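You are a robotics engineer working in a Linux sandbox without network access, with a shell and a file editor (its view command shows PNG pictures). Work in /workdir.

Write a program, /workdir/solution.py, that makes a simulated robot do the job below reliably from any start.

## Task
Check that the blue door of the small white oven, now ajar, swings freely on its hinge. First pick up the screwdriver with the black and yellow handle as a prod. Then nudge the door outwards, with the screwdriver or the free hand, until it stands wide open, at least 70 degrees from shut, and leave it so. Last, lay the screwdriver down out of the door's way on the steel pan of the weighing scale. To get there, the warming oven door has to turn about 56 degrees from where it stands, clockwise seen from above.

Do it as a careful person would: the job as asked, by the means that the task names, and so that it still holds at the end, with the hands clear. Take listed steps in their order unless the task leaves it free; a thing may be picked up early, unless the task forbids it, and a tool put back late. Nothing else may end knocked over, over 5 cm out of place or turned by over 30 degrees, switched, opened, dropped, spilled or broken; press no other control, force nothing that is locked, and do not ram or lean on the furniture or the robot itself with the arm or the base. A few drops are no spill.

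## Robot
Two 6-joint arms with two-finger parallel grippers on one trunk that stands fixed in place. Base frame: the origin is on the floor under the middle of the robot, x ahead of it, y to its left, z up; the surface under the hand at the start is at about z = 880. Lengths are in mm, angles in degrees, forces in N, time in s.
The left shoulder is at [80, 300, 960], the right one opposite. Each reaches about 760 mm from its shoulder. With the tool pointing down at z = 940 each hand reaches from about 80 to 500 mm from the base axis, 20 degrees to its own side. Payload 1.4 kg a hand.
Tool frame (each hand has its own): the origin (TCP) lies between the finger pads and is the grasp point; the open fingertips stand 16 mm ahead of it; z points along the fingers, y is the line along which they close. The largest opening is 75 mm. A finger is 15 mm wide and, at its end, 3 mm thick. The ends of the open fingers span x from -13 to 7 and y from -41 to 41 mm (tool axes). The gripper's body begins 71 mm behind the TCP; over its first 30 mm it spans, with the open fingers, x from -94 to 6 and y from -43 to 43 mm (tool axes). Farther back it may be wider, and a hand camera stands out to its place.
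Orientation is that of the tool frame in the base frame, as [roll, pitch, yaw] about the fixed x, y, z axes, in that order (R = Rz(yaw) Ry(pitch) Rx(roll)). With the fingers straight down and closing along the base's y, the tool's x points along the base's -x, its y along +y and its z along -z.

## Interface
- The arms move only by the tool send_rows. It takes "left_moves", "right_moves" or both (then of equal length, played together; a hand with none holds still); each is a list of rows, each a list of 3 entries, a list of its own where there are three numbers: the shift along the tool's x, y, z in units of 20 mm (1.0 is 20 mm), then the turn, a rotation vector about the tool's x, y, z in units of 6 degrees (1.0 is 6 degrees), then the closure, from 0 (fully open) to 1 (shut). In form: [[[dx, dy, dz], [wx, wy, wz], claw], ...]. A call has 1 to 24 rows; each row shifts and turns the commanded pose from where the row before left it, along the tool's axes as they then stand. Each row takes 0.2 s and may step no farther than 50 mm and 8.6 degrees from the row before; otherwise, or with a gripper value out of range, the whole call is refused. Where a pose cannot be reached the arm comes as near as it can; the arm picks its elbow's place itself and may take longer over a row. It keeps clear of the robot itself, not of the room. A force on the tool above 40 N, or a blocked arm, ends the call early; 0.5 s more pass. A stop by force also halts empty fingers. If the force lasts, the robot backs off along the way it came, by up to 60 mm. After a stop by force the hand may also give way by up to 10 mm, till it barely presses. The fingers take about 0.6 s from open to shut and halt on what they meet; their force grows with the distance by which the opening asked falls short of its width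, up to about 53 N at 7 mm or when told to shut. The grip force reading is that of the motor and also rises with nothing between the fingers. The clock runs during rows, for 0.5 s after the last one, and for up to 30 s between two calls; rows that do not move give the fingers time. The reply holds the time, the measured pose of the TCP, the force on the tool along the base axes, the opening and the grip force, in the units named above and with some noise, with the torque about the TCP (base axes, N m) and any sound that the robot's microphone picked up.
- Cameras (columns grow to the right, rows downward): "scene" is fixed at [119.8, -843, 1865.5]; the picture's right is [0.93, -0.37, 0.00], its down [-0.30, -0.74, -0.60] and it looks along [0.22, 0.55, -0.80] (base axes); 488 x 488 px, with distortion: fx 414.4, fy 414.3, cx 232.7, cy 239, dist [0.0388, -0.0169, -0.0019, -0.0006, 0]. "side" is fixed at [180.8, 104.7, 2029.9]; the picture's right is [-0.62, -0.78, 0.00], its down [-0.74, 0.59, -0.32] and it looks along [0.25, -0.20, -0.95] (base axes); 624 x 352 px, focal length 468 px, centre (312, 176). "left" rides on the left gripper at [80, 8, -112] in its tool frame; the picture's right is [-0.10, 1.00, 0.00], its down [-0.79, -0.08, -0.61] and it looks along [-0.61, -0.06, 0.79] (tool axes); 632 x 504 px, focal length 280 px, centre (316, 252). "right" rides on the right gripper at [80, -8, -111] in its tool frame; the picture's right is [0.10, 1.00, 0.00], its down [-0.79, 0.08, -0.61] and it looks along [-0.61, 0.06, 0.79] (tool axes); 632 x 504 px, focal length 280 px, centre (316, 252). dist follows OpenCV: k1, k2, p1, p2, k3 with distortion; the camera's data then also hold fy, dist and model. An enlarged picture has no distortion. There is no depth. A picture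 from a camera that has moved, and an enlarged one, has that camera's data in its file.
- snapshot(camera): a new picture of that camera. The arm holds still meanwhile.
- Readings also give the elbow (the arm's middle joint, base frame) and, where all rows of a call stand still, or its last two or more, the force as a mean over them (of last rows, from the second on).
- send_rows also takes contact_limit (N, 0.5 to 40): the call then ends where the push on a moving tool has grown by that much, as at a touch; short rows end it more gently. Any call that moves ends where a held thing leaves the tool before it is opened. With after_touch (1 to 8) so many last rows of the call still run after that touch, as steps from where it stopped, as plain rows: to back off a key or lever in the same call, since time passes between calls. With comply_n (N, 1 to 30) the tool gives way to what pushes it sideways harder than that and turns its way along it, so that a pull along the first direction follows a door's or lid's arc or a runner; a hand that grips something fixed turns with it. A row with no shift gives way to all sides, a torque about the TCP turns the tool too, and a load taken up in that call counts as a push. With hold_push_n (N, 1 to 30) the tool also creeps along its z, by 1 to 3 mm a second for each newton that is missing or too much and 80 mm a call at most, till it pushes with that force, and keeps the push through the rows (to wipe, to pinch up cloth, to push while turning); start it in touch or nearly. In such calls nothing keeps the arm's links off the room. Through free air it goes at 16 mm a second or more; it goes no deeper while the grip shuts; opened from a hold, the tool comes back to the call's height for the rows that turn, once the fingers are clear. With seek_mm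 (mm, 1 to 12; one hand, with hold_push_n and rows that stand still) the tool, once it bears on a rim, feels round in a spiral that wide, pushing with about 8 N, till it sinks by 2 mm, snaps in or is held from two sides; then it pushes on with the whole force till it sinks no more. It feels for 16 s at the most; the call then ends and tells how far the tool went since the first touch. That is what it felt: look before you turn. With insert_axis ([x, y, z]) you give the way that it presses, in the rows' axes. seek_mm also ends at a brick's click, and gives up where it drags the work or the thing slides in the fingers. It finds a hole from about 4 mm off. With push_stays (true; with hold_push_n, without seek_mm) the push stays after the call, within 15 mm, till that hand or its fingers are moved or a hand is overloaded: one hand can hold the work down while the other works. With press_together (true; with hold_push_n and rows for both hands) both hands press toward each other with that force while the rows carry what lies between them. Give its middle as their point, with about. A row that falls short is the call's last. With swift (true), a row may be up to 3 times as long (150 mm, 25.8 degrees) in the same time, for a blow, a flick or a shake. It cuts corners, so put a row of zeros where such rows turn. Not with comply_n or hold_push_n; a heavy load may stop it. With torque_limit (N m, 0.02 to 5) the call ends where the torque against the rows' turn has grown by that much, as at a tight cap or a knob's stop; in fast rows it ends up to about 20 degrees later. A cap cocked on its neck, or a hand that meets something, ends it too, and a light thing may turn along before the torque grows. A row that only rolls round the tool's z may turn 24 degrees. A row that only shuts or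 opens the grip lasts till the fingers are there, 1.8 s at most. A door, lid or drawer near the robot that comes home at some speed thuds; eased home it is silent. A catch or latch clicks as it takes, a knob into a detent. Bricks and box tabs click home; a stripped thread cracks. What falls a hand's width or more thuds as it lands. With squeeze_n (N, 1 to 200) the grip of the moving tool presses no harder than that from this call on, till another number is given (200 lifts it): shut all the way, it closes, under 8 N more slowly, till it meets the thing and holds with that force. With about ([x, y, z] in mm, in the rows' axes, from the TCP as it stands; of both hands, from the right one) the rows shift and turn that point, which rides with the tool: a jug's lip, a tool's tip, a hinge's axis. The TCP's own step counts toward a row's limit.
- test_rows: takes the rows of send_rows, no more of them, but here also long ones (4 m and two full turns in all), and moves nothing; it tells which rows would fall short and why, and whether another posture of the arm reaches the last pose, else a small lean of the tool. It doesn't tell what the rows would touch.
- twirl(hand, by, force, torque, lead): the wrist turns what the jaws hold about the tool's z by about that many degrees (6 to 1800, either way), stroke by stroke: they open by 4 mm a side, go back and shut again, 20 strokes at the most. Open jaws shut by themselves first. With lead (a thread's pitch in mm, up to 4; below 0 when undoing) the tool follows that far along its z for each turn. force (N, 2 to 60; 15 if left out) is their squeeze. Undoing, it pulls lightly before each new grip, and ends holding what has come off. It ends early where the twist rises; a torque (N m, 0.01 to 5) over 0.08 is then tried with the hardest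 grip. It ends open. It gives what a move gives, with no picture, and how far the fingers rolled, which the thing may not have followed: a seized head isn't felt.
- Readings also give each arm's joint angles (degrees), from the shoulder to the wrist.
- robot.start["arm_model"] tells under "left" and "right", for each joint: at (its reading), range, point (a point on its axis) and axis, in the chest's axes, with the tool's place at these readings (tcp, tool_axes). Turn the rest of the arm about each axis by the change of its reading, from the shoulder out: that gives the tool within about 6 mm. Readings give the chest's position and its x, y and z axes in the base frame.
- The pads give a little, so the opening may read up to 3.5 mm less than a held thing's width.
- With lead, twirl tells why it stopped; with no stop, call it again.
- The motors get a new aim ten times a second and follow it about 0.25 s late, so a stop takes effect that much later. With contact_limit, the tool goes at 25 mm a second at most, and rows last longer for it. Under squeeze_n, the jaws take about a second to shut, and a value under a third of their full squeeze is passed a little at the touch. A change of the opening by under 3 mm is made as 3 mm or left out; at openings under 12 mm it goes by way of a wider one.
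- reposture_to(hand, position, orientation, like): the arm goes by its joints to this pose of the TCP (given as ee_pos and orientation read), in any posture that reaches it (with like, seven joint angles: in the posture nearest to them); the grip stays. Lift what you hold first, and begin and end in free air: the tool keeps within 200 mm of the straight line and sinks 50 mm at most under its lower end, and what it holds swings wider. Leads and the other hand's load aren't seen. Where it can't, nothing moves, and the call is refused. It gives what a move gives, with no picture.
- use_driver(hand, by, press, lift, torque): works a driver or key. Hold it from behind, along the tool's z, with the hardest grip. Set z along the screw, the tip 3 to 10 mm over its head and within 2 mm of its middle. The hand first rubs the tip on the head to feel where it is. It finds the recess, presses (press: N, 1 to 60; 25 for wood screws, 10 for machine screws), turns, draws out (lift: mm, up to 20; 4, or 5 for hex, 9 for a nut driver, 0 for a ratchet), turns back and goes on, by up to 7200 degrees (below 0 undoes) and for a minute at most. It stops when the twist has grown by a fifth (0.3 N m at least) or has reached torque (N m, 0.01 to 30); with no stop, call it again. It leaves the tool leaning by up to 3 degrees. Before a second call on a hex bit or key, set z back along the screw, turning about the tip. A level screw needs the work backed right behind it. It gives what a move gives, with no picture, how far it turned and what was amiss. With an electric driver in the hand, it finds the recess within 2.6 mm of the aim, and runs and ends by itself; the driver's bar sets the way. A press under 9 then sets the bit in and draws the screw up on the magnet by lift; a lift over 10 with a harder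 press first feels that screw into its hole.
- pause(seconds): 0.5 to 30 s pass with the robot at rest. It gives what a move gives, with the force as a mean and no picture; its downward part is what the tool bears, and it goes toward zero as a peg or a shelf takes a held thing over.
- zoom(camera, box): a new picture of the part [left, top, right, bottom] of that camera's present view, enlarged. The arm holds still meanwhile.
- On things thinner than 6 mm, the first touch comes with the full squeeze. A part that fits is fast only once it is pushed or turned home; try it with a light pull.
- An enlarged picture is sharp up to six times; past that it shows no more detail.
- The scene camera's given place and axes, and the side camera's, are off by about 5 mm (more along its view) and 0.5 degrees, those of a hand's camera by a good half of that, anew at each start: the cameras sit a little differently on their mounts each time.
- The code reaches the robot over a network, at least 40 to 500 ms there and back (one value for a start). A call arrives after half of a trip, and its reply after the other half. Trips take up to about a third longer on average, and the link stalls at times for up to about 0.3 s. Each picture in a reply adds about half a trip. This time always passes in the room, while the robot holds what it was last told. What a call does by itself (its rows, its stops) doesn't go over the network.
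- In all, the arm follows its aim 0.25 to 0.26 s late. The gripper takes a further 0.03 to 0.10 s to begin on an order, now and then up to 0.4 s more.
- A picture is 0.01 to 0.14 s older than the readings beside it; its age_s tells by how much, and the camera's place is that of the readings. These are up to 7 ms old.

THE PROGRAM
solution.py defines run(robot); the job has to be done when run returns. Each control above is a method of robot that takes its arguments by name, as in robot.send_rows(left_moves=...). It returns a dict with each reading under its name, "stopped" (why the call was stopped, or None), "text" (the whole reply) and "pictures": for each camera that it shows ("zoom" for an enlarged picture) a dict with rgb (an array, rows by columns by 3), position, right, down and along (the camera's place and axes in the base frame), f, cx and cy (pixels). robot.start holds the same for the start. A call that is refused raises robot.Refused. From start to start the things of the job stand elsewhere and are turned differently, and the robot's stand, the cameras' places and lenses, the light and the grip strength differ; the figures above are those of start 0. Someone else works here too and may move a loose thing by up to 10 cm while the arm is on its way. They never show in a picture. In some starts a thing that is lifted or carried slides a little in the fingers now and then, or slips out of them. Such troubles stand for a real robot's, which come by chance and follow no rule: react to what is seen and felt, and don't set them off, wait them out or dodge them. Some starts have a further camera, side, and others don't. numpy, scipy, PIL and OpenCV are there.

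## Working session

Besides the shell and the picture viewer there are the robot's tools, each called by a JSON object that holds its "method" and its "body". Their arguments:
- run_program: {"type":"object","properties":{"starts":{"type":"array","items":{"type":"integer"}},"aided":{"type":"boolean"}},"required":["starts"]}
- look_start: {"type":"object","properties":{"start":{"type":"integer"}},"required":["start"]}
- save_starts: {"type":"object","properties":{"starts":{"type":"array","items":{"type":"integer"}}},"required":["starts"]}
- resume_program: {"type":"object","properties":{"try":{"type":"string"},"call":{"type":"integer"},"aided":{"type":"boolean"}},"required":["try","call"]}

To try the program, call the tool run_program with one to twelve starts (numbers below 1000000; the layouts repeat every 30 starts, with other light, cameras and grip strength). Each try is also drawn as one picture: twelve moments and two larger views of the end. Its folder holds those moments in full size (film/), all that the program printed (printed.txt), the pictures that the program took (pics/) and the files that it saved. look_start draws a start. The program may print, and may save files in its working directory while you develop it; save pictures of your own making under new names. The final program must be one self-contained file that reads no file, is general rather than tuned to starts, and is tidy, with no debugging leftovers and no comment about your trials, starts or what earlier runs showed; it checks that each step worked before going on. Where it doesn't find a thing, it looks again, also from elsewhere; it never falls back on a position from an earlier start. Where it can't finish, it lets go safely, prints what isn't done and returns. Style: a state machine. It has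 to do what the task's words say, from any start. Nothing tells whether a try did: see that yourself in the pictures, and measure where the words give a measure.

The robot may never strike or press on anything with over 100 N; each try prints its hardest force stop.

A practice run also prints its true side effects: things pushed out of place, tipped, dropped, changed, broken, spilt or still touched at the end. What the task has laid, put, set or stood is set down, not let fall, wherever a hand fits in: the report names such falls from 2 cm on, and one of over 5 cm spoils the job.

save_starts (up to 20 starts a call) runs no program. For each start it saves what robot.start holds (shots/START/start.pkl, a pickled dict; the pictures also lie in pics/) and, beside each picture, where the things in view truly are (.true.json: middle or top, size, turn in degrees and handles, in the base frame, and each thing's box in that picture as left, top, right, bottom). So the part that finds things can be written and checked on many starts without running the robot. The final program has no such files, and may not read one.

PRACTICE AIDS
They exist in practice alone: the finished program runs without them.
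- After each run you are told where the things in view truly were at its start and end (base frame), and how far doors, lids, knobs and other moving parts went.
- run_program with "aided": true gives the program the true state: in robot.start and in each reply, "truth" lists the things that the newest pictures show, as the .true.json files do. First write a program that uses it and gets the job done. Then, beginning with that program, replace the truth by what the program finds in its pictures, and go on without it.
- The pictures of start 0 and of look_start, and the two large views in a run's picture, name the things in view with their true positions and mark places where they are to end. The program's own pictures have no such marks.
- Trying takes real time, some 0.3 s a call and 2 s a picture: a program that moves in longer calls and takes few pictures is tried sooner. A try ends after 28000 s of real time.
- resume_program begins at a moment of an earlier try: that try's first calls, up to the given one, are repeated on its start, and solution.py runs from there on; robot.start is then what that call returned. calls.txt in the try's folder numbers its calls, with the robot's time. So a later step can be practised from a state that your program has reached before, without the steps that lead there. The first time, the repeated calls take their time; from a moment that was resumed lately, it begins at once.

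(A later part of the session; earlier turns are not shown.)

```bash
cd /workdir/dev/src && cat f_planning.py
```

```text
# ------------------------------------------------------------------------------------- planning

SAFE_GAP, LEAST_GAP = 35.0, 6.0
JOINT_WEIGHTS = np.array([1.0, 1.0, 0.7, 0.6, 0.6, 0.4])
HOVER, LIFT, RELEASE = 65.0, 45.0, 24.0
RANDOM = np.random.default_rng(0)
HANDLE_PLACES, OTHER_PLACES = (-24, -14, -5, 4, 14, 40), (-34, 70, 90, 110, 130)
SURFACES = ("bench", "pan", "scale")

Grip = namedtuple("Grip", "opening load")
Pick = namedtuple("Pick", "cost arm opening grip hover")
EMPTY = Grip(FULL_OPENING, None)


class Room:
    """What one arm and its load have to keep clear of. What has not been seen yet counts as taken."""

    def __init__(self, oven, angle, scale, rods):
        self.oven, self.angle, self.scale = oven, angle, scale
        self.shapes = {"plate": PLATE, "mast": Rod(MAST[0, :3], MAST[-1, :3], MAST[0, 3])}
        self.shapes.update((f"rod {i}", rod) for i, rod in enumerate(rods))
        clutter = (BENCH_Z - 200, BENCH_Z + 130)
        if oven is None:
            self.shapes["unseen"] = Box(BASE, (-2000, 2000), (-2000, 2000), (0, clutter[1] - 30))
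            return
        self.shapes.update(oven_boxes(oven, angle), **oven_fittings(oven, angle), **bench_boxes(oven))
        if scale is None:
            self.shapes["unseen"] = Box(oven, (520, 2000), (-320, 430), (clutter[0], PAN_Z))
        else:
            self.shapes.update(scale_boxes(scale), behind=Box(scale, (-120, 900), (150, 600), clutter),
                               beside=Box(scale, (200, 900), (-270, 600), clutter))

    def gaps(self, arm, q, grip, touching=(), angle=None):
        """The free space round each sphere of the arm and its load.

        The fingers' ends and the load may come up to the shapes named in touching. The door may be
        given another angle for each posture.
        """
        links = arm.links(q)
        parts = arm.parts(links, grip.opening)
        if grip.load is not None:
            parts["load"] = (links[-1] @ grip.load).outward(DRIVER_SPHERES[:, :3]), DRIVER_SPHERES[:, 3]
        centres, radii = join(parts)
        names = np.repeat(list(parts), [len(part[1]) for part in parts.values()])
        shapes = dict(self.shapes)
        if angle is not None:
            shapes.update(oven_boxes(self.oven, angle), **oven_fittings(self.oven, angle))
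        gaps = np.full(centres.shape[:-1], np.inf)
        for name, shape in shapes.items():
            exempt = np.isin(names, ("fingers", "load")) * (name in touching)
            gaps = np.minimum(gaps, shape.distance(centres) + 1e3 * exempt)
        for rod, first in zip(arm.rods(links), ("wrist", "camera", "load")):
            if first in parts:
                beyond = np.argmax(names == first)
                gaps[..., beyond:] = np.minimum(gaps[..., beyond:], rod.distance(centres[..., beyond:, :]))
        return gaps - radii

    def faults(self, arm, q, grip, touching=(), angle=None):
        """What is wrong with each posture, as a list of numbers that are zero where all is well."""
        gaps = self.gaps(arm, q, grip, touching, angle)
        crowded = excess(SAFE_GAP - gaps) / SAFE_GAP + excess(12.0 - gaps) / 4.0
        strained = excess(12.0 - arm.leeway(q)) / 16.0 + excess(5.0 - arm.leeway(q))
        return np.concatenate([crowded, strained], -1)

    def drop_faults(self, arm, q, grip):
        """A load is carried low and over the free part of the bench."""
        x, y, z = np.moveaxis(self.oven.inward((arm.tool(q) @ grip.load).origin), -1, 0)
        return np.stack([excess(BENCH_FRONT + 60.0 - y) / 50.0, excess(y + 40.0) / 150.0, excess(z - PAN_Z - 20.0) / 120.0], -1)


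def path_cost(path, faults, stiffness):
    return squares(faults(path)).sum(-1) + stiffness * squares(np.diff(path, axis=-2) * JOINT_WEIGHTS).sum(-1)


def resample(path, places):
    """The postures at these places along a path, where its own postures are at 0, 1, 2 and so on."""
    return np.column_stack([np.interp(places, np.arange(len(path)), joint) for joint in path.T])


def subdivide(path, times):
    return resample(path, np.linspace(0, len(path) - 1, times * (len(path) - 1) + 1))


def evenly_spaced(path):
    length = np.r_[0.0, np.cumsum(norm(np.diff(path, axis=0) * JOINT_WEIGHTS) + 1e-9)]
    return resample(path, np.interp(np.linspace(0.0, length[-1], len(path)), length, range(len(path))))


def refine(path, faults, stiffness, taut):
    """Bends a path in joint space until it is short and has few faults.

    A taut path keeps its ends and its even spacing, so that it cannot step over an obstacle.
    """
    count = len(path)
    steps = np.kron(np.diff(np.eye(count), axis=0), np.diag(JOINT_WEIGHTS))
    spring = stiffness * steps.T @ steps
    free = slice(6, -6) if taut else slice(None)
    cost, damping = path_cost(path, faults, stiffness), 0.003
    for _ in range(30):
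        values = faults(path + np.vstack([np.zeros(6), 0.05 * np.eye(6)])[:, None])
        slopes = np.moveaxis(values[1:] - values[0], 0, 1) / 0.05
        gradient = (spring @ path.ravel() + apply(slopes, values[0]).ravel())[free]
        if taut:
            slopes = np.dstack([slopes, 3.0 * unit(np.gradient(path, axis=0) * JOINT_WEIGHTS ** 2)])
        curvature = (spring + block_diag(*(slopes @ np.swapaxes(slopes, 1, 2))))[free, free]
        dampings = damping * np.array([0.2, 1.0, 5.0, 25.0, 125.0])
        trials = np.tile(path.ravel(), (len(dampings), 1))
        trials[:, free] -= [np.linalg.solve(curvature + d * np.eye(len(gradient)), gradient) for d in dampings]
        trials = np.array([evenly_spaced(trial) if taut else trial for trial in trials.reshape(-1, count, 6)])
        costs = path_cost(trials, faults, stiffness)
        best = np.argmin(costs)
        gain, damping = cost - costs[best], dampings[best]
        if gain > 0:
            path, cost = trials[best], costs[best]
        if gain < 0.002 * cost and (best < len(dampings) - 1 or damping > 10.0):
            break
    return path, cost


def plan_escape(room, arm, start, grip):
    """Short moves that free a crowded arm without bringing any part of it closer to anything."""
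    moves = RANDOM.normal(size=(400, 6)) * 8.0 * (RANDOM.random((400, 6)) < 0.4)
    path = [start]
    while len(path) < 5 and room.gaps(arm, path[-1], grip).min() < LEAST_GAP:
        q = path[-1] + moves[:, None] * np.array([0.0, 0.15, 0.4, 0.7, 1.0])[:, None]
        gaps = room.gaps(arm, q, grip)
        harmless = (gaps > np.minimum(gaps[:, :1], 12.0) - 0.5).all((1, 2))
        costs = squares(room.faults(arm, q[:, -1], grip)) + squares(moves / 30.0)
        path.append(q[np.argmin(np.where(harmless, costs, np.inf)), -1])


def plan_transit(room, arm, start, goal, grip):
    """Paths in joint space through free air, best first."""
    def faults(q):
        found = room.faults(arm, q, grip)
        return found if grip.load is None else np.concatenate([found, room.drop_faults(arm, q, grip)], -1)

    escape = plan_escape(room, arm, start, grip)
    start = escape[-1]
    count = int(np.clip(norm((goal - start) * JOINT_WEIGHTS) / 4.0, 10, 36))
    phase = np.linspace(0.0, np.pi, count)[:, None]
    detours = RANDOM.normal(size=(2, 150, 1, 6)) * np.linspace(0.0, 25.0, 150)[:, None, None] / JOINT_WEIGHTS
    seeds = np.linspace(start, goal, count) + np.sin(phase) * detours[0] + 0.4 * np.sin(2 * phase) * detours[1]
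    seeds = np.array([evenly_spaced(seed) for seed in seeds])
    stiffness = count / 1500.0
    order = np.argsort(path_cost(seeds, faults, stiffness))
    ends = np.array([start, goal])
    least_gap = np.minimum(LEAST_GAP, room.gaps(arm, ends, grip).min(0) - 3.0)
    least_leeway = np.minimum(2.0, arm.leeway(ends).min(0) - 0.5)
    for batch in np.split(order[:18], 3):
        for path, _ in sorted((refine(seeds[i], faults, stiffness, True) for i in batch), key=lambda result: result[1]):
            dense = subdivide(path, 5)
            if (room.gaps(arm, dense, grip) > least_gap).all() and (arm.leeway(dense) > least_leeway).all():
                yield np.vstack([escape, path[1:]])


def tip_at_door(room, arm, q, grip):
    """Where the blade is: the door angle at which it touches, its distance from the hinge, its height and its way."""
    driver = room.oven.inverse() @ arm.tool(q) @ grip.load
    tip = driver.origin + TIP * driver.axes[..., 0]
    radius = norm(tip[..., :2])
    angle = np.degrees(np.arcsin(DOOR_HALF_THICKNESS / np.maximum(radius, 50.0))) - bearing(tip)
    return angle, radius, tip[..., 2], apply(turn(2, angle), driver.axes[..., 0])


def plan_prod(room, arm, grip):
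    """A path on which the blade comes up to the door's inner face and pushes it open, with its cost."""
    angles = np.linspace(room.angle - 9.0, DOOR_AIM, 9)

    def faults(q, wanted=angles):
        angle, radius, height, way = tip_at_door(room, arm, q, grip)
        astray = [(angle - wanted) / 1.5, excess(np.abs(radius - 245.0) - 45.0) / 4.0, (radius - 270.0) / 150.0,
                  excess(BENCH_Z + 65.0 - height) / 4.0, excess(height - BENCH_Z - 250.0) / 4.0,
                  excess(0.8 + way[..., 1]) * 2.0 + excess(0.45 + way[..., 1]) * 10.0]
        crowded = room.faults(arm, q, grip, ("door", "handle"), np.maximum(angle, room.angle))
        return np.concatenate([np.stack(astray, -1), crowded, room.drop_faults(arm, q, grip)], -1)

    heading, dip, roll = grid(range(150, 241, 22), (-25, 0, 25), range(0, 360, 15)).T
    axes = (room.oven.axes @ turn(2, heading) @ turn(1, dip) @ turn(0, roll))[:, None]
    tips = door_frame(room.oven, angles).outward([[270.0, DOOR_HALF_THICKNESS, BENCH_Z + 110.0]])[:, 0]
    seeds = arm.solve(Frame(tips - TIP * axes[..., 0], axes) @ grip.load.inverse())
    seeds = seeds[np.argsort(squares(excess(-arm.leeway(seeds))).sum(-1), kind="stable")[:150]]
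    seeds = np.clip(seeds, arm.low + 5.0, arm.high - 5.0)
    order = np.argsort(path_cost(seeds[:, ::4], lambda q: faults(q, angles[::4]), 0.0005))
    path, cost = min((refine(seeds[i], faults, 0.002, False) for i in order[:2]), key=lambda result: result[1])
    dense = subdivide(path, 3)
    angle, radius, _, _ = tip_at_door(room, arm, dense, grip)
    clear = room.gaps(arm, dense, grip, ("door", "handle"), np.maximum(angle, room.angle)).min() > LEAST_GAP
    if clear and angle[-1] > DOOR_REQUIRED + 7.0 and radius.max() < DOOR_WIDTH - 25.0 and arm.leeway(dense).min() > 2.0:
        return path, cost
    return None, np.inf


def approach_costs(room, arm, low, high, grip, touching):
    """Costs of the straight ways between the tool poses low and high; infinite where there is none."""
    q = np.stack([arm.solve(Frame(low.origin + share * (high.origin - low.origin), low.axes)) for share in (0, 0.4, 1)], 1)
    costs = np.full(len(q), np.inf)
    able = np.flatnonzero(arm.leeway(q).min((1, 2)) > 3.0)
    clear = room.gaps(arm, q[able], grip, touching).min((1, 2), initial=np.inf) > 2.0
    costs[able[clear]] = squares(room.faults(arm, q[able[clear]], grip, touching)).mean(-1)
    return costs


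def grasp_poses(side, pitch, roll, twist, place, opening):
    """Tool poses in the frame of the lying screwdriver, with the fingertips just above what it lies on.

    The hand leans by pitch towards the butt and by roll to the side; side says which way round it
    is, and twist how far it is turned from square. Also returns how far the fingers reach down
    past the screwdriver's axis.
    """
    leaning = turn(2, twist) @ turn(0, roll)
    axes = leaning @ turn(1, 180.0 - pitch) @ turn(2, side)
    tips = Frame(np.zeros(3), axes).outward(grid((-13, 7), (-opening / 2 - 3, opening / 2 + 3), (16,)))
    raised = (2.0 - REST_HEIGHT - tips[..., 2].min(-1)) / np.cos(np.radians(roll))
    bite = -dot(tips, leaning[..., None, :, 2]).min(-1) - raised
    return Frame(np.stack([place, 0 * place, 0 * place], -1) + raised[..., None] * leaning[..., 2], axes), bite


def backed_off(tool, distance):
    """The tool drawn back from a grasp, half along its fingers and half upwards."""
    return tool.moved(distance * unit(UP - tool.axes[..., 2]))


def list_picks(room, arm, driver, places, twists):
    """Ways to take the screwdriver at one of these places along it: the best for each side and pitch."""
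    picks = {}
    for place, spare in grid(places, (30.0, 16.0)):
        width = driver_width(place)
        choices = grid((0, 180), range(-50, 51, 10), (0, -7, 7, -14, 14, -21, 21, -30, 30), twists, [place])
        grasps, bite = grasp_poses(*choices.T, width + spare)
        choices, grasps, bite = (part[bite > 4.0] for part in (choices, grasps, bite))
        tools = driver @ grasps
        hovers = backed_off(tools, HOVER)
        costs = (approach_costs(room, arm, tools, hovers, Grip(width + spare, None), SURFACES) + ((13.5 - bite) / 4.5) ** 2
                 + (choices[:, 1] / 45.0) ** 2 + (choices[:, 3] / 8.0) ** 2 + min(((place + 5.0) / 18.0) ** 2, 8.0) + (30.0 - spare) / 14.0)
        for i in np.flatnonzero(np.isfinite(costs)):
            kind = tuple(choices[i, :2])
            if kind not in picks or costs[i] < picks[kind].cost:
                picks[kind] = Pick(costs[i], arm, width + spare, Grip(width, grasps[i].inverse()), hovers[i])
    return sorted(picks.values(), key=lambda pick: pick.cost)


def plan_laying(room, arm, grip, lying, penalties, now=None):
    """The best of the poses in which the screwdriver could be laid: the tool's pose there, and the cost."""
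    tools = lying @ grip.load.inverse()
    costs = (approach_costs(room, arm, tools, tools.moved(LIFT * UP), grip, SURFACES) + penalties
             + approach_costs(room, arm, tools, backed_off(tools, HOVER), Grip(grip.opening + RELEASE, None), SURFACES))
    if now is not None:
        costs += squares((arm.solve(tools) - now) * JOINT_WEIGHTS / 100.0)
    return tools[np.argmin(costs)], costs.min()


def on_pan(scale):
    """Poses of the screwdriver lying well inside the pan, with a penalty for lying off its middle."""
    x, y, yaw = grid(range(-60, 61, 30), range(-60, 61, 30), range(0, 360, 15)).T
    lying = Frame.level(x, y, yaw, PAN_Z + REST_HEIGHT)
    inside = np.abs(lying.outward([[BUTT, 0, 0], [TIP, 0, 0]])[..., :2]).max((1, 2)) < 125.0
    middle = lying.outward([[30.0, 0, 0]])[:, 0, :2]
    return scale @ lying[inside], squares(middle[inside] / 50.0)


def in_the_open(oven, arm):
    """Poses of the screwdriver on the free bench, with a penalty for being awkward for this arm to take."""
    x, y, yaw = grid(range(400, 561, 40), range(-210, -109, 33), range(0, 360, 15)).T
    lying = oven @ Frame.level(x, y, yaw, BENCH_Z + REST_HEIGHT)
    way = lying.origin - arm.foot
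    askew = wrap(bearing(lying.axes[..., 0]) - bearing(way))
    return lying, (askew / 50.0) ** 2 + ((norm(way) - 400.0) / 70.0) ** 2 + excess(-190.0 - y) / 20.0


def choose_pick(room, arm, driver, with_prod):
    """The grasp on the handle that is best for all that is left to do; None if no grasp will do."""
    best, least = None, np.inf
    for pick in list_picks(room, arm, driver, HANDLE_PLACES, [0]):
        if pick.cost + 1.0 > least:
            break
        cost = pick.cost + plan_laying(room, arm, pick.grip, *on_pan(room.scale))[1]
        if with_prod and cost < least:
            cost += plan_prod(room, arm, pick.grip)[1]
        if cost < least:
            best, least = pick, cost
    return best


def choose_relay(rooms, finisher, driver):
    """A grasp, by either hand and anywhere on the screwdriver, to lay it where the finishing arm can take it."""
    def cost(pick):
        room = rooms[pick.arm]
        return 0.5 * pick.cost + plan_laying(room, pick.arm, pick.grip, *in_the_open(room.oven, finisher))[1]

    costs = [(cost(pick), pick) for arm, room in rooms.items()
             for pick in list_picks(room, arm, driver, HANDLE_PLACES + OTHER_PLACES, (0, -12, 12, -24, 24))]
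    return min((item for item in costs if np.isfinite(item[0])), key=lambda item: item[0], default=(None, None))[1]


def raised_postures(bearings):
    """Postures with the hand high and close in, its camera looking out and down."""
    return np.array([[angle, 0.0, 85.0, 80.0, 90.0, 0.0] for angle in bearings])


def standby_posture(room, arm, now, eye):
    """A raised posture that keeps the arm off the bench, off the door's sweep and out of the camera's way."""
    postures = raised_postures(np.arange(-90.0, 91.0, 10.0))
    costs = squares(room.faults(arm, postures, EMPTY)) + squares((postures - now)[:, :1] / 120.0)
    if room.oven is None:
        return postures[np.argmin(costs + squares((postures[:, :1] - 60.0 * arm.side) / 20.0))]
    centres, radii = join(arm.parts(arm.links(postures), FULL_OPENING))
    costs += squares(excess(radii + 60.0 - work_space(room.oven).distance(centres)) / 200.0)
    for point in room.oven.outward(grid(range(50, 951, 100), (-220, -120, -20), [PAN_Z])):
        costs += 0.3 * (Rod(eye, point, 10.0).distance(centres) < radii).any(-1)
    return postures[np.argmin(costs)]


def work_space(oven):
    """Where the door swings and the working hand goes."""
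    return Box(oven, (-100, 950), (-380, 430), (0, 2000))
```

```bash
cd /workdir/dev/src && cat g_rig.py h_job.py
```

```text
# --------------------------------------------------------------------------- driving the robot

ROWS_PER_CALL = 22
BRISK, STEADY, GENTLE = 38.0, 26.0, 10.0  # mm a row


class Setback(Exception):
    """A step has not gone as planned."""


class Rig:
    """The robot's controls and its latest readings."""

    def __init__(self, robot):
        self.robot, self.reading = robot, robot.start
        self.arms = [Arm(name, robot.start) for name in ("right", "left")]
        self.fixed_cameras = [name for name in ("scene", "side") if name in robot.start["pictures"]]
        self.corrections = {}
        self.closure = {arm: 0.0 for arm in self.arms}

    def other(self, arm):
        return self.arms[1 - self.arms.index(arm)]

    def joints(self, arm):
        return arm.joints_in(self.reading)

    def tool(self, arm):
        return arm.tool_in(self.reading)

    def opening(self, arm):
        return float(self.reading[arm.name + "_grip_width"])

    def view(self, camera, box=None):
        """A new picture, or an enlarged part of one, with the places marked where the robot is in the way."""
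        if box is None:
            picture = self.robot.snapshot(camera=camera)["pictures"][camera]
        else:
            picture = self.robot.zoom(camera=camera, box=[int(side) for side in box])["pictures"]["zoom"]
        view = View(picture, self.corrections.get(camera, BASE))
        view.cover(MAST[:, :3], MAST[:, 3])
        for arm in self.arms:
            parts = arm.parts(arm.links(arm.solve(self.tool(arm))), self.opening(arm))
            if camera == arm.name:
                view.cover(*join({name: parts[name] for name in ("hand", "fingers")}))
            else:
                centres, radii = join({**parts, "column": (arm.foot + np.outer((-80, -40, 0, 50), UP), np.full(4, 46.0))})
                view.cover(centres, radii + 6.0)
        return view

    def rows(self, arm, tools):
        steps = tools[:-1].inverse() @ tools[1:]
        return [[(shift / 20.0).tolist(), (rotation / 6.0).tolist(), self.closure[arm]]
                for shift, rotation in zip(steps.origin, spin_of(steps.axes))]

    def send(self, arm, rows, **options):
        """Plays the rows; returns why they were stopped, or None."""
        self.reading = self.robot.send_rows(**{arm.name + "_moves": rows}, **options)
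        return self.reading["stopped"]

    def can_follow(self, arm, path):
        tools = arm.tool(resample(path, np.linspace(0, len(path) - 1, 25)))
        return "would fall short" not in self.robot.test_rows(**{arm.name + "_moves": self.rows(arm, tools)})["text"]

    def follow(self, arm, path, pace, **options):
        """Moves through the postures of a path, easing in and out; returns why it was stopped, or None.

        Each call's rows are reckoned from the measured pose, which takes out the joints' sag.
        """
        while True:
            path = subdivide(np.vstack([self.joints(arm), path]), 8)
            tools = arm.tool(path)
            steps = tools[:-1].inverse() @ tools[1:]
            effort = np.r_[0.0, np.cumsum(np.maximum(norm(steps.origin), 5.0 * norm(spin_of(steps.axes))) / pace + 1e-9)]
            calls = np.ceil(1.2 * effort[-1] / ROWS_PER_CALL)
            time = np.linspace(0.0, 1.0, int(np.ceil(1.2 * effort[-1] / calls)) + 1)
            places = np.interp(effort[-1] / calls * (time - 0.03 * np.sin(2 * np.pi * time)), effort, range(len(path)))
            tools = arm.tool(resample(path, places))
            tools.origin[0], tools.axes[0] = self.tool(arm).origin, self.tool(arm).axes
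            stopped = self.send(arm, self.rows(arm, tools), **options)
            if stopped:
                return stopped
            miss = tools[-1].inverse() @ self.tool(arm)
            print("  miss", self.tool(arm).origin - tools.origin[-1], spin_of(miss.axes), "F", self.reading[arm.name + "_ft_force"], "w", self.opening(arm), "t", self.reading["t"])  # DEBUG
            if norm(miss.origin) > 30.0 or norm(spin_of(miss.axes)) > 8.0:
                return "the hand did not arrive"
            if calls == 1:
                return None
            path = path[int(places[-1]) + 1:][::-8][::-1]

    def straight(self, arm, goal, pace, **options):
        """Moves the tool to a pose on a straight line; returns why it was stopped, or None."""
        now = self.tool(arm)
        share = np.linspace(0.0, 1.0, 6)[1:, None]
        tools = Frame(now.origin + share * (goal.origin - now.origin), spin(share * spin_of(goal.axes @ now.axes.T)) @ now.axes)
        path = arm.solve(tools)
        if arm.leeway(path[-1]).min() < min(-2.0, arm.leeway(self.joints(arm)).min()):
            return "the pose is out of reach"
        return self.follow(arm, path, pace, **options)

    def set_opening(self, arm, opening):
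        self.closure[arm] = float(np.clip(1.0 - opening / FULL_OPENING, 0.0, 1.0))
        self.send(arm, [[[0.0, 0.0, 0.0], [0.0, 0.0, 0.0], self.closure[arm]]] * 2)


# --------------------------------------------------------------------------------------- the job

DOOR_ENOUGH = DOOR_REQUIRED + 7.0
TOUCH_N, BUMP_N, DOOR_PUSH_N = 6.0, 14.0, 20.0
MOST_STATES, MOST_SETBACKS, MOST_PUSHES = 150, 12, 6


def check(trouble):
    if trouble:
        raise Setback(trouble)


class Job:
    """The state machine: each state is a method that does one step, checks it and returns the next state."""

    def __init__(self, robot):
        self.rig = Rig(robot)
        self.troubles = (Setback, robot.Refused)
        self.eye = np.asarray(robot.start["pictures"]["scene"]["position"], float)
        self.oven = self.scale = self.driver = None
        self.angle = DOOR_AJAR
        self.arm = self.rig.arms[0]
        self.pick = self.grip = self.stroke = None
        self.relaying = self.laid = False
        self.searches = self.setbacks = self.pushes = 0

    def run(self):
        state = self.survey
        for _ in range(MOST_STATES):
            print("State:", state.__name__)
            try:
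                state = state()
            except self.troubles as trouble:
                print("Setback:", trouble)
                self.setbacks += 1
                state = self.recover if self.setbacks <= MOST_SETBACKS else self.give_up
            if state is None:
                return
        self.give_up()

    # ---- what is known

    def room(self, arm, round_driver=False):
        other = self.rig.other(arm)
        rods = other.rods(other.links(self.rig.joints(other)))
        if round_driver and self.driver and not self.grip:
            rods.append(Rod(*self.driver.outward([[-35, 0, 0], [TIP - 15, 0, 0]]), 15.0))
        return Room(self.oven, self.angle, self.scale, rods)

    def blocks(self):
        return list(oven_boxes(self.oven, self.angle).values())

    def supports(self):
        """What the screwdriver may lie on, highest first."""
        bench = Box(self.oven, (-20, 950), (BENCH_FRONT, 200), (0, BENCH_Z))
        return [*reversed(scale_boxes(self.scale).values()), bench] if self.scale else [bench]

    def finisher(self):
        """The arm that is nearer to the scale does the job."""
        place = self.scale.origin if self.scale else self.oven.outward([[600, 0, 0]])[0] if self.oven else self.eye
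        return min(self.rig.arms, key=lambda arm: norm(arm.foot[:2] - place[:2]))

    def holding(self):
        return self.grip is not None and self.rig.opening(self.arm) > 0.5 * self.grip.opening

    def door_is_open(self):
        return self.pushes > 0 and self.angle >= (DOOR_ENOUGH if self.pushes < 3 else DOOR_REQUIRED + 2.0)

    def door_needs_push(self):
        return not self.door_is_open() and self.pushes < MOST_PUSHES

    def lies_on_pan(self):
        if not (self.laid and self.driver and self.scale):
            return False
        ends = self.scale.inward(self.driver.outward([[BUTT, 0, 0], [TIP, 0, 0]]))
        return np.abs(ends[:, :2]).max() < 142.0 and self.driver.origin[2] > PAN_Z + 5.0

    # ---- looking

    def look_at_room(self, cameras):
        """Brings the oven, the door's angle and the scale up to date; returns the pictures."""
        views = [self.rig.view(camera) for camera in cameras]
        fixed = cameras == self.rig.fixed_cameras
        if self.oven is None:
            found = find_oven(views)
            if found is None:
                return views
            self.oven, self.angle, corrections = found
            for camera, view, correction in zip(cameras, views, corrections if fixed else ()):
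                self.rig.corrections[camera] = correction
                view.frame = correction @ view.frame
        elif fixed:
            angle = find_door_angle(views, self.oven)
            print("  door", angle, self.angle)  # DEBUG
            self.angle = self.angle if angle is None else angle
        if fixed or self.scale is None:
            scale = find_scale(views, self.oven, self.angle)
            print("  scale", scale and (scale.origin, bearing(scale.axes[:, 0])))  # DEBUG
            self.scale = scale or self.scale
        return views

    def look_for_driver(self, views):
        """The screwdriver as the fixed cameras show it, in enlarged pictures if need be."""
        def best(pictures):
            found = [find_driver(view, self.supports(), self.blocks(), (2.0, 1.5)) for view in pictures]
            print("  found", [f and (f[0].origin, round(f[1], 1)) for f in found])  # DEBUG
            return max(filter(None, found), key=lambda item: item[1], default=(None,))[0]

        def enlarged():
            for camera, view in zip(self.rig.fixed_cameras, views):
                for x in (300, 700):
                    corners = view.pixels(self.oven.outward(grid((x - 300, x + 300), (-290, 170), [BENCH_Z])))
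                    low, high = np.clip([corners.min(0), corners.max(0)], 0, view.size)
                    if (high - low).min() > 30:
                        yield self.rig.view(camera, [*low, *high])

        return best(views) or best(enlarged())

    def look_from_hand(self):
        found = find_driver(self.rig.view(self.arm.name), self.supports(), self.blocks(), (10.0, 4.0))
        print("  hand found", found and (found[0].origin, round(found[1], 1)))  # DEBUG
        return found and found[0]

    def check_load(self):
        """Makes sure that the screwdriver is still in the hand; returns how far its blade has shifted."""
        check(not self.holding() and "the screwdriver has left the hand")
        before = self.grip.load
        load = find_load(self.rig.view(self.arm.name), self.rig.tool(self.arm), before) or before
        self.grip = Grip(self.rig.opening(self.arm), load)
        return norm(load.outward([[TIP, 0, 0]]) - before.outward([[TIP, 0, 0]]))[0]

    # ---- moving

    def travel(self, arm, goal):
        """Takes an arm through free air to a posture."""
        grip = self.grip if self.grip and arm is self.arm else Grip(self.rig.opening(arm), None)
        for path in plan_transit(self.room(arm, round_driver=True), arm, self.rig.joints(arm), goal, grip):
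            if self.rig.can_follow(arm, path):
                return check(self.rig.follow(arm, path[1:], STEADY if grip.load else BRISK))
        raise Setback(f"there is no free way for the {arm.name} arm")

    def stand_by(self, arm):
        now = self.rig.joints(arm)
        posture = standby_posture(self.room(arm), arm, now, self.eye)
        if np.abs(posture - now).max() > 8.0:
            self.travel(arm, posture)

    def carry_over(self, poses, penalties):
        """Carries the screwdriver to just above the best of these lying poses, and returns that pose."""
        tool, cost = plan_laying(self.room(self.arm), self.arm, self.grip, poses, penalties, self.rig.joints(self.arm))
        check(np.isinf(cost) and "there is no place to lay the screwdriver")
        self.travel(self.arm, self.arm.solve(tool.moved(LIFT * UP)))
        return tool @ self.grip.load

    def set_down(self, lying):
        """Lowers the screwdriver till it touches, and lets go."""
        self.check_load()
        tool = lying @ self.grip.load.inverse()
        check(self.rig.straight(self.arm, tool.moved(14.0 * UP), GENTLE))
        for limit in (TOUCH_N, BUMP_N):
            stopped = self.rig.straight(self.arm, tool.moved(-10.0 * UP), GENTLE / 3, contact_limit=limit)
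            print("  touch", bool(stopped), self.rig.tool(self.arm).origin - tool.origin, self.rig.reading[self.arm.name + "_ft_force"])  # DEBUG
            if self.rig.tool(self.arm).origin[2] < tool.origin[2] + 7.0:
                break
        check(not self.holding() and "the screwdriver has left the hand")
        self.driver = lying
        self.let_go(self.rig.opening(self.arm) + RELEASE)

    def let_go(self, opening):
        self.grip = None
        self.rig.set_opening(self.arm, opening)
        check(self.rig.straight(self.arm, backed_off(self.rig.tool(self.arm), HOVER), STEADY))

    # ---- the states

    def survey(self):
        """Finds everything in the fixed cameras' pictures."""
        views = self.look_at_room(self.rig.fixed_cameras)
        self.driver = self.oven and self.look_for_driver(views)
        return self.assess if self.driver and self.scale else self.search

    def search(self):
        """Takes the arms out of the cameras' way; after that, looks over the bench with a hand's camera."""
        self.searches += 1
        self.arm = self.finisher()
        if self.searches <= 2:
            self.stand_by(self.arm if self.searches == 1 else self.rig.other(self.arm))
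            return self.survey
        if self.searches > 7:
            return self.give_up
        if self.oven:
            towards = bearing(self.oven.outward([[170.0 * (self.searches - 2), -120.0, 0.0]])[0] - self.arm.foot)
        else:
            towards = 30.0 * (self.searches - 5)
        self.travel(self.arm, raised_postures([towards])[0])
        self.look_at_room([self.arm.name])
        self.driver = self.oven and (self.look_from_hand() or self.driver)
        return self.assess if self.driver and self.scale else self.survey

    def assess(self):
        self.searches = 0
        if self.lies_on_pan() and not self.door_needs_push():
            return self.report
        other = self.rig.other(self.finisher())
        centres, radii = join(other.parts(other.links(self.rig.joints(other)), FULL_OPENING))
        if (work_space(self.oven).distance(centres) < radii + 30.0).any():
            self.stand_by(other)
        return self.choose

    def choose(self):
        """Chooses the grasp that serves the rest of the job best, or else any grasp to shift the screwdriver with."""
        heights = np.array([support.high[2] for support in self.supports()]) + REST_HEIGHT
        height = heights[np.argmin(np.abs(heights - self.driver.origin[2]))]
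        self.driver = driver_frame(*self.driver.origin[:2], height, bearing(self.driver.axes[:, 0]))
        arm = self.finisher()
        self.pick = choose_pick(self.room(arm), arm, self.driver, self.door_needs_push())
        self.relaying = self.pick is None
        if self.relaying:
            self.pick = choose_relay({each: self.room(each) for each in self.rig.arms}, arm, self.driver)
            check(self.pick is None and "the screwdriver cannot be reached")
        print("  pick", round(self.pick.cost, 1), self.pick.arm.name, self.pick.opening, self.pick.grip.load.inverse().origin, self.pick.grip.load.axes[0], self.pick.grip.load.axes[2], self.relaying)  # DEBUG
        return self.reach

    def reach(self):
        self.arm = self.pick.arm
        if self.arm is not self.finisher():
            self.stand_by(self.finisher())
        self.rig.set_opening(self.arm, self.pick.opening)
        self.travel(self.arm, self.arm.solve(self.pick.hover))
        return self.aim

    def aim(self):
        """Brings the fingers over the screwdriver by the hand's own camera; chooses anew if it has been moved."""
        handle = [[BUTT, 0, 0], [COLLAR_END, 0, 0]]
        for close, tolerance in ((False, 30.0), (True, 15.0)):
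            expected, self.driver = self.driver, self.look_from_hand()
            print("  seen", self.driver and (self.driver.origin - expected.origin, spin_of(self.driver.axes @ expected.axes.T)))  # DEBUG
            if not self.driver or norm(self.driver.outward(handle) - expected.outward(handle)).max() > tolerance:
                check(close and self.rig.straight(self.arm, self.pick.hover, STEADY))
                check(not self.driver and "the screwdriver is not under the hand")
                return self.choose
            if not close:
                tool = self.driver @ self.pick.grip.load.inverse()
                check(self.rig.straight(self.arm, backed_off(tool, HOVER / 2), GENTLE))
        return self.grasp

    def grasp(self):
        arm, rig = self.arm, self.rig
        width, load = self.pick.grip
        tool = self.driver @ load.inverse()
        self.laid = False
        stopped = rig.straight(arm, tool, GENTLE, contact_limit=BUMP_N)
        if not stopped and norm(rig.tool(arm).origin - tool.origin) > 3.0:
            rig.straight(arm, tool, GENTLE, contact_limit=BUMP_N)
        if norm(rig.tool(arm).origin - tool.origin) < 12.0:
            rig.set_opening(arm, 0.0)
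        print("  grip", rig.opening(arm), rig.reading[arm.name + "_grip_force"], rig.reading[arm.name + "_ft_force"], rig.tool(arm).origin - tool.origin)  # DEBUG
        if not 0.7 * width - 2.5 < rig.opening(arm) < width + 9.0:
            self.let_go(self.pick.opening)
            raise Setback("the fingers have missed the screwdriver")
        self.grip = Grip(rig.opening(arm), load)
        check(rig.straight(arm, backed_off(rig.tool(arm), LIFT), GENTLE))
        return self.check_grip

    def check_grip(self):
        self.check_load()
        return self.relay if self.relaying else self.line_up if self.door_needs_push() else self.lay

    def relay(self):
        """Lays the screwdriver on the free bench, where it can be taken better."""
        self.set_down(self.carry_over(*in_the_open(self.oven, self.finisher())))
        return self.withdraw

    def line_up(self):
        """Brings the blade before the door's inner face."""
        self.stroke, cost = plan_prod(self.room(self.arm), self.arm, self.grip)
        if self.stroke is None:
            return self.relay
        print("  prod", round(cost, 1), self.stroke[0], self.stroke[-1], np.array(tip_at_door(self.room(self.arm), self.arm, self.stroke[[0, -1]], self.grip)[:3]).T.ravel())  # DEBUG
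        self.travel(self.arm, self.stroke[0])
        return self.push if self.check_load() < 30.0 else self.line_up

    def push(self):
        """Pushes the door round, never harder than a free door needs, and draws the blade back."""
        arm, rig = self.arm, self.rig
        room = self.room(arm)
        rig.follow(arm, self.stroke[1:], GENTLE, contact_limit=DOOR_PUSH_N)
        self.pushes += 1
        reached = float(tip_at_door(room, arm, rig.joints(arm), self.grip)[0])
        self.angle = max(self.angle, reached)
        behind = self.stroke[tip_at_door(room, arm, self.stroke, self.grip)[0] < reached - 4.0]
        check(len(behind) and rig.follow(arm, behind[::-1][:2], STEADY))
        return self.check_door

    def check_door(self):
        self.look_at_room(self.rig.fixed_cameras)
        return self.check_grip

    def lay(self):
        """Lays the screwdriver on the pan, after a last look at where the scale stands."""
        scale = self.scale
        lying = self.carry_over(*on_pan(scale))
        self.look_at_room(self.rig.fixed_cameras)
        if norm(self.scale.inward(lying.origin) - scale.inward(lying.origin)) > 20.0:
            return self.lay
        self.set_down(lying)
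        self.laid = True
        return self.withdraw

    def withdraw(self):
        self.stand_by(self.arm)
        return self.survey

    def recover(self):
        """After a setback: goes on with the screwdriver if it is still held, else begins again with a look."""
        if self.holding():
            return self.check_door
        if self.grip:
            self.grip = self.driver = None
        return self.withdraw

    def give_up(self):
        """Puts down what is held and takes the arm away, as far as that can be done."""
        try:
            if self.holding():
                self.set_down(self.carry_over(*in_the_open(self.oven, self.arm)))
            self.stand_by(self.arm)
        except self.troubles as trouble:
            print("Setback:", trouble)
        self.report()

    def report(self):
        door = f"the door stands {self.angle:.0f} degrees from shut" if self.oven else "the oven was not found"
        print("Done:" if self.door_is_open() else "Not done:", door)
        print("Done: the screwdriver lies on the pan" if self.lies_on_pan() else "Not done: the screwdriver is not seen on the pan")


def run(robot):
    Job(robot).run()
```

```bash
cd /workdir/dev && cat rl.py hv.py summ.py t_plan.py t_plan2.py lib.py common.py; ls ../runs ../runs/006*
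```

```text
from lib import *
import sys
def runlog(name):
    d=sorted(glob.glob(f'/workdir/runs/{name}*'))[-1] if not os.path.isdir('/workdir/runs/'+name) else '/workdir/runs/'+name
    return pickle.load(open(d+'/log.pkl','rb'))
class Fake:
    def __init__(s,start,entry): s.start=start;s.e=entry
    def snapshot(s,camera): return s.e[4]
    def zoom(s,camera,box): return s.e[4]
def rigat(start,e,corr={}):
    r=Rig(Fake(start,e));r.reading=e[3];r.corrections=corr;return r
def viewof(start,e,corr={}):
    r=rigat(start,e,corr);v=r.view(e[2]['camera'],e[2].get('box'));return r,v,list(e[4]['pictures'].values())[0]['rgb']
def overlay(v,rgb,f=None,k=1):
    im=(rgb*(0.75+0.25*v.open[...,None])).astype(np.uint8).copy()
    im[(cv2.morphologyEx(v.open,cv2.MORPH_GRADIENT,np.ones((2,2)))>0)]=(0,255,255)
    im=cv2.resize(im,None,fx=k,fy=k,interpolation=cv2.INTER_CUBIC)
    if f is not None:
        for u in driver_edges(v,lambda p:f,None).locate(None): cv2.circle(im,tuple(int(x) for x in np.round((u+.5)*k-.5)),2,(255,0,255),-1)
    return im
from rl import *
# hv.py run:idx run:idx ... (idx among hand pictures)
ims=[];B=[Box(BASE,(-2e3,2e3),(-2e3,2e3),(0,930)) ,Box(BASE,(-2e3,2e3),(-2e3,2e3),(0,880))][1:]
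for a in sys.argv[1:]:
    n,ii=a.split(':');st,log=runlog(n);H=[e for e in log if e[2]['camera'] in('left','right')]
    for i in ii.split(','):
        r,v,rgb=viewof(st,H[int(i)]);f=find_driver(v,B,[],(10,4));print(n,i,H[int(i)][0],f and (f[0].origin,round(f[1],1)))
        ims.append(overlay(v,rgb,f and f[0])[:420,80:560])
save('m.png',montage(ims,3))
import sys,glob,re,os
n=sys.argv[1];full=len(sys.argv)>2
for d in sorted(glob.glob(f'/workdir/runs/{n}'+('' if 'start' in n else '_start*')),key=lambda x:int(x.split('start')[-1])):
    L=open(d+('/debug.txt' if os.path.exists(d+'/debug.txt') else '/printed.txt')).read().splitlines();print('==',os.path.basename(d))
    print(' '.join(l[7:] for l in L if l.startswith('State')))
    for l in L:
        if l.startswith(('Setback','Not done','Trace','  test')) or 'Error' in l or (l.startswith('  call') and 'as much as was asked' not in l) or (full and not l.startswith(('State','  miss','  call','....'))): print('   ',l[:230])
from lib import *
import time,sys
def world(s):
    d=load(s);P,a=ovenframe(s);T=alltruth(s);F=Frame.level(P[0],P[1],np.degrees(a))
    sd=T['flat screwdriver'];pan=T['parts scale pan'];S=Frame.level(*pan['top'][:2],pan['yaw']+90)
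    D=driver_frame(*sd['centre'],sd['yaw'])@Frame((-55,0,0.5),np.eye(3))
    return d,F,S,D
if __name__=='__main__':
  for s in ([int(x) for x in sys.argv[1:]] or range(30)):
    d,F,S,D=world(s);R=Arm('right',d);L=Arm('left',d)
    ql=L.joints_in(d) if s!=5 else np.array([60,0,85,80,90,0.])
    room=Room(F,30.,S,L.rods(L.links(ql)))
    t0=time.time();picks=list_picks(room,R,D,(-12,0,12,38));t1=time.time();print('== start',s,len(picks),'%.1fs'%(t1-t0))
    for pk in picks[:7]:
        t0=time.time();grip=Grip(32.,pk.grasp.inverse());path,c=plan_prod(room,R,grip);t1=time.time()
        tool,cl=plan_laying(room,R,grip,*on_pan(S));t2=time.time()
        g=pk.grasp;side='A' if g.axes[0,0]<0 else 'B'
        print('  ',side,'pitch %3.0f roll %3.0f x %3.0f op %2.0f pick %.1f prod %.1f lay %.1f'%(np.degrees(np.arcsin(g.axes[0,2])),np.degrees(np.arcsin(abs(g.axes[2,1]))),g.origin[0],pk.opening,pk.cost,c,cl),'%.1f %.1f'%(t1-t0,t2-t1),R.solve(D@g).round(),'' if path is None else (path[0].round(),path[-1].round(),tip_at_door(room,R,path,grip)[0][-1].round()))
from t_plan import *
def desc(pk):
    g=pk.grip.load.inverse();side='A' if g.axes[0,0]<0 else 'B'
    return '%s %s pitch %3.0f roll %3.0f twist %3.0f x %3.0f op %2.0f pick %.1f'%(pk.arm.name,side,np.degrees(np.arcsin(g.axes[0,2])),np.degrees(np.arcsin(abs(g.axes[2,1]))),np.degrees(np.arcsin(abs(g.axes[0,1]))),g.origin[0],pk.opening,pk.cost)
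if __name__=='__main__':
  for s in ([int(x) for x in sys.argv[1:]] or range(30)):
    d,F,S,D=world(s);R=Arm('right',d);L=Arm('left',d)
    ql=L.joints_in(d);qr=R.joints_in(d);eye=np.array(d['pictures']['scene']['position'])
    if s==5: ql=standby_posture(Room(F,30.,S,R.rods(R.links(qr))),L,ql,eye)
    room=Room(F,30.,S,L.rods(L.links(ql)));t0=time.time()
    pk=choose_pick(room,R,D,True);rel=''
    if pk is None: pk=choose_relay({R:room,L:Room(F,30.,S,R.rods(R.links(qr)))},R,D);rel='RELAY'
    if pk is None: print(s,'NONE');continue
    t1=time.time()
    p=next(plan_transit(room,R,qr,R.solve(pk.hover),Grip(pk.opening,None)),None) if pk.arm is R else 0;t2=time.time()
    if s in (12,20): print(np.diff(p[:6],axis=0))
    print(s,rel,desc(pk),'gap %.0f'%room.gaps(R,R.solve(D@pk.grip.load.inverse()),Grip(pk.opening,None),SURFACES).min(),'transit',p is not None,'%.1f %.1f'%(t1-t0,t2-t1))
import glob,os
from common import *
def source(upto='z'):
    return ''.join(open(f).read() for f in sorted(glob.glob('/workdir/dev/src/*.py')) if os.path.basename(f)[0]<=upto)
_s=source();open('/workdir/dev/_all.py','w').write(_s)
from _all import *
np.set_printoptions(precision=1,suppress=True,linewidth=200)
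import pickle, json, glob, os, numpy as np, cv2
def load(s):
    return pickle.load(open(f'/workdir/shots/{s}/start.pkl','rb'))
def truth(s):
    return json.load(open(f'/workdir/shots/{s}/pics/000_scene.true.json'))['things']
def thing(T,n):
    for t in T:
        if t['name']==n: return t
def montage(ims, cols, size=None):
    if size: ims=[cv2.resize(i,size,interpolation=cv2.INTER_AREA) for i in ims]
    h=max(i.shape[0] for i in ims); w=max(i.shape[1] for i in ims)
    rows=(len(ims)+cols-1)//cols
    M=np.zeros((rows*h,cols*w,3),np.uint8)
    for k,i in enumerate(ims):
        M[(k//cols)*h:(k//cols)*h+i.shape[0],(k%cols)*w:(k%cols)*w+i.shape[1]]=i
    return M
def save(name,rgb): cv2.imwrite('/workdir/view/'+name,np.ascontiguousarray(rgb[...,::-1]))
def alltruth(s):
    out={}
    for f in glob.glob(f'/workdir/shots/{s}/pics/*.true.json'):
        for t in json.load(open(f))['things']: out.setdefault(t['name'],t)
    return out
def ovenframe(s):
    T=alltruth(s);do=T['warming oven door'];P=np.array(do['pivot'][:2],float)
    c=np.array(do['centre'][:2])-P
    a=np.degrees(np.arctan2(c[1],c[0]))+do['now']; a=np.radians(round(a/5)*5)
    return P,a
../runs:
003_start12
004_start0
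004_start12
005_start2
006_start0
006_start12
006_start22
006_start5

../runs/006_start0:
calls.txt
film
film.png
log.pkl
pics
printed.txt
solution.py

../runs/006_start12:
calls.txt
film
film.png
log.pkl
pics
printed.txt
solution.py

../runs/006_start22:
calls.txt
film
film.png
log.pkl
pics
printed.txt
solution.py

../runs/006_start5:
calls.txt
film
film.png
log.pkl
pics
printed.txt
solution.py
```

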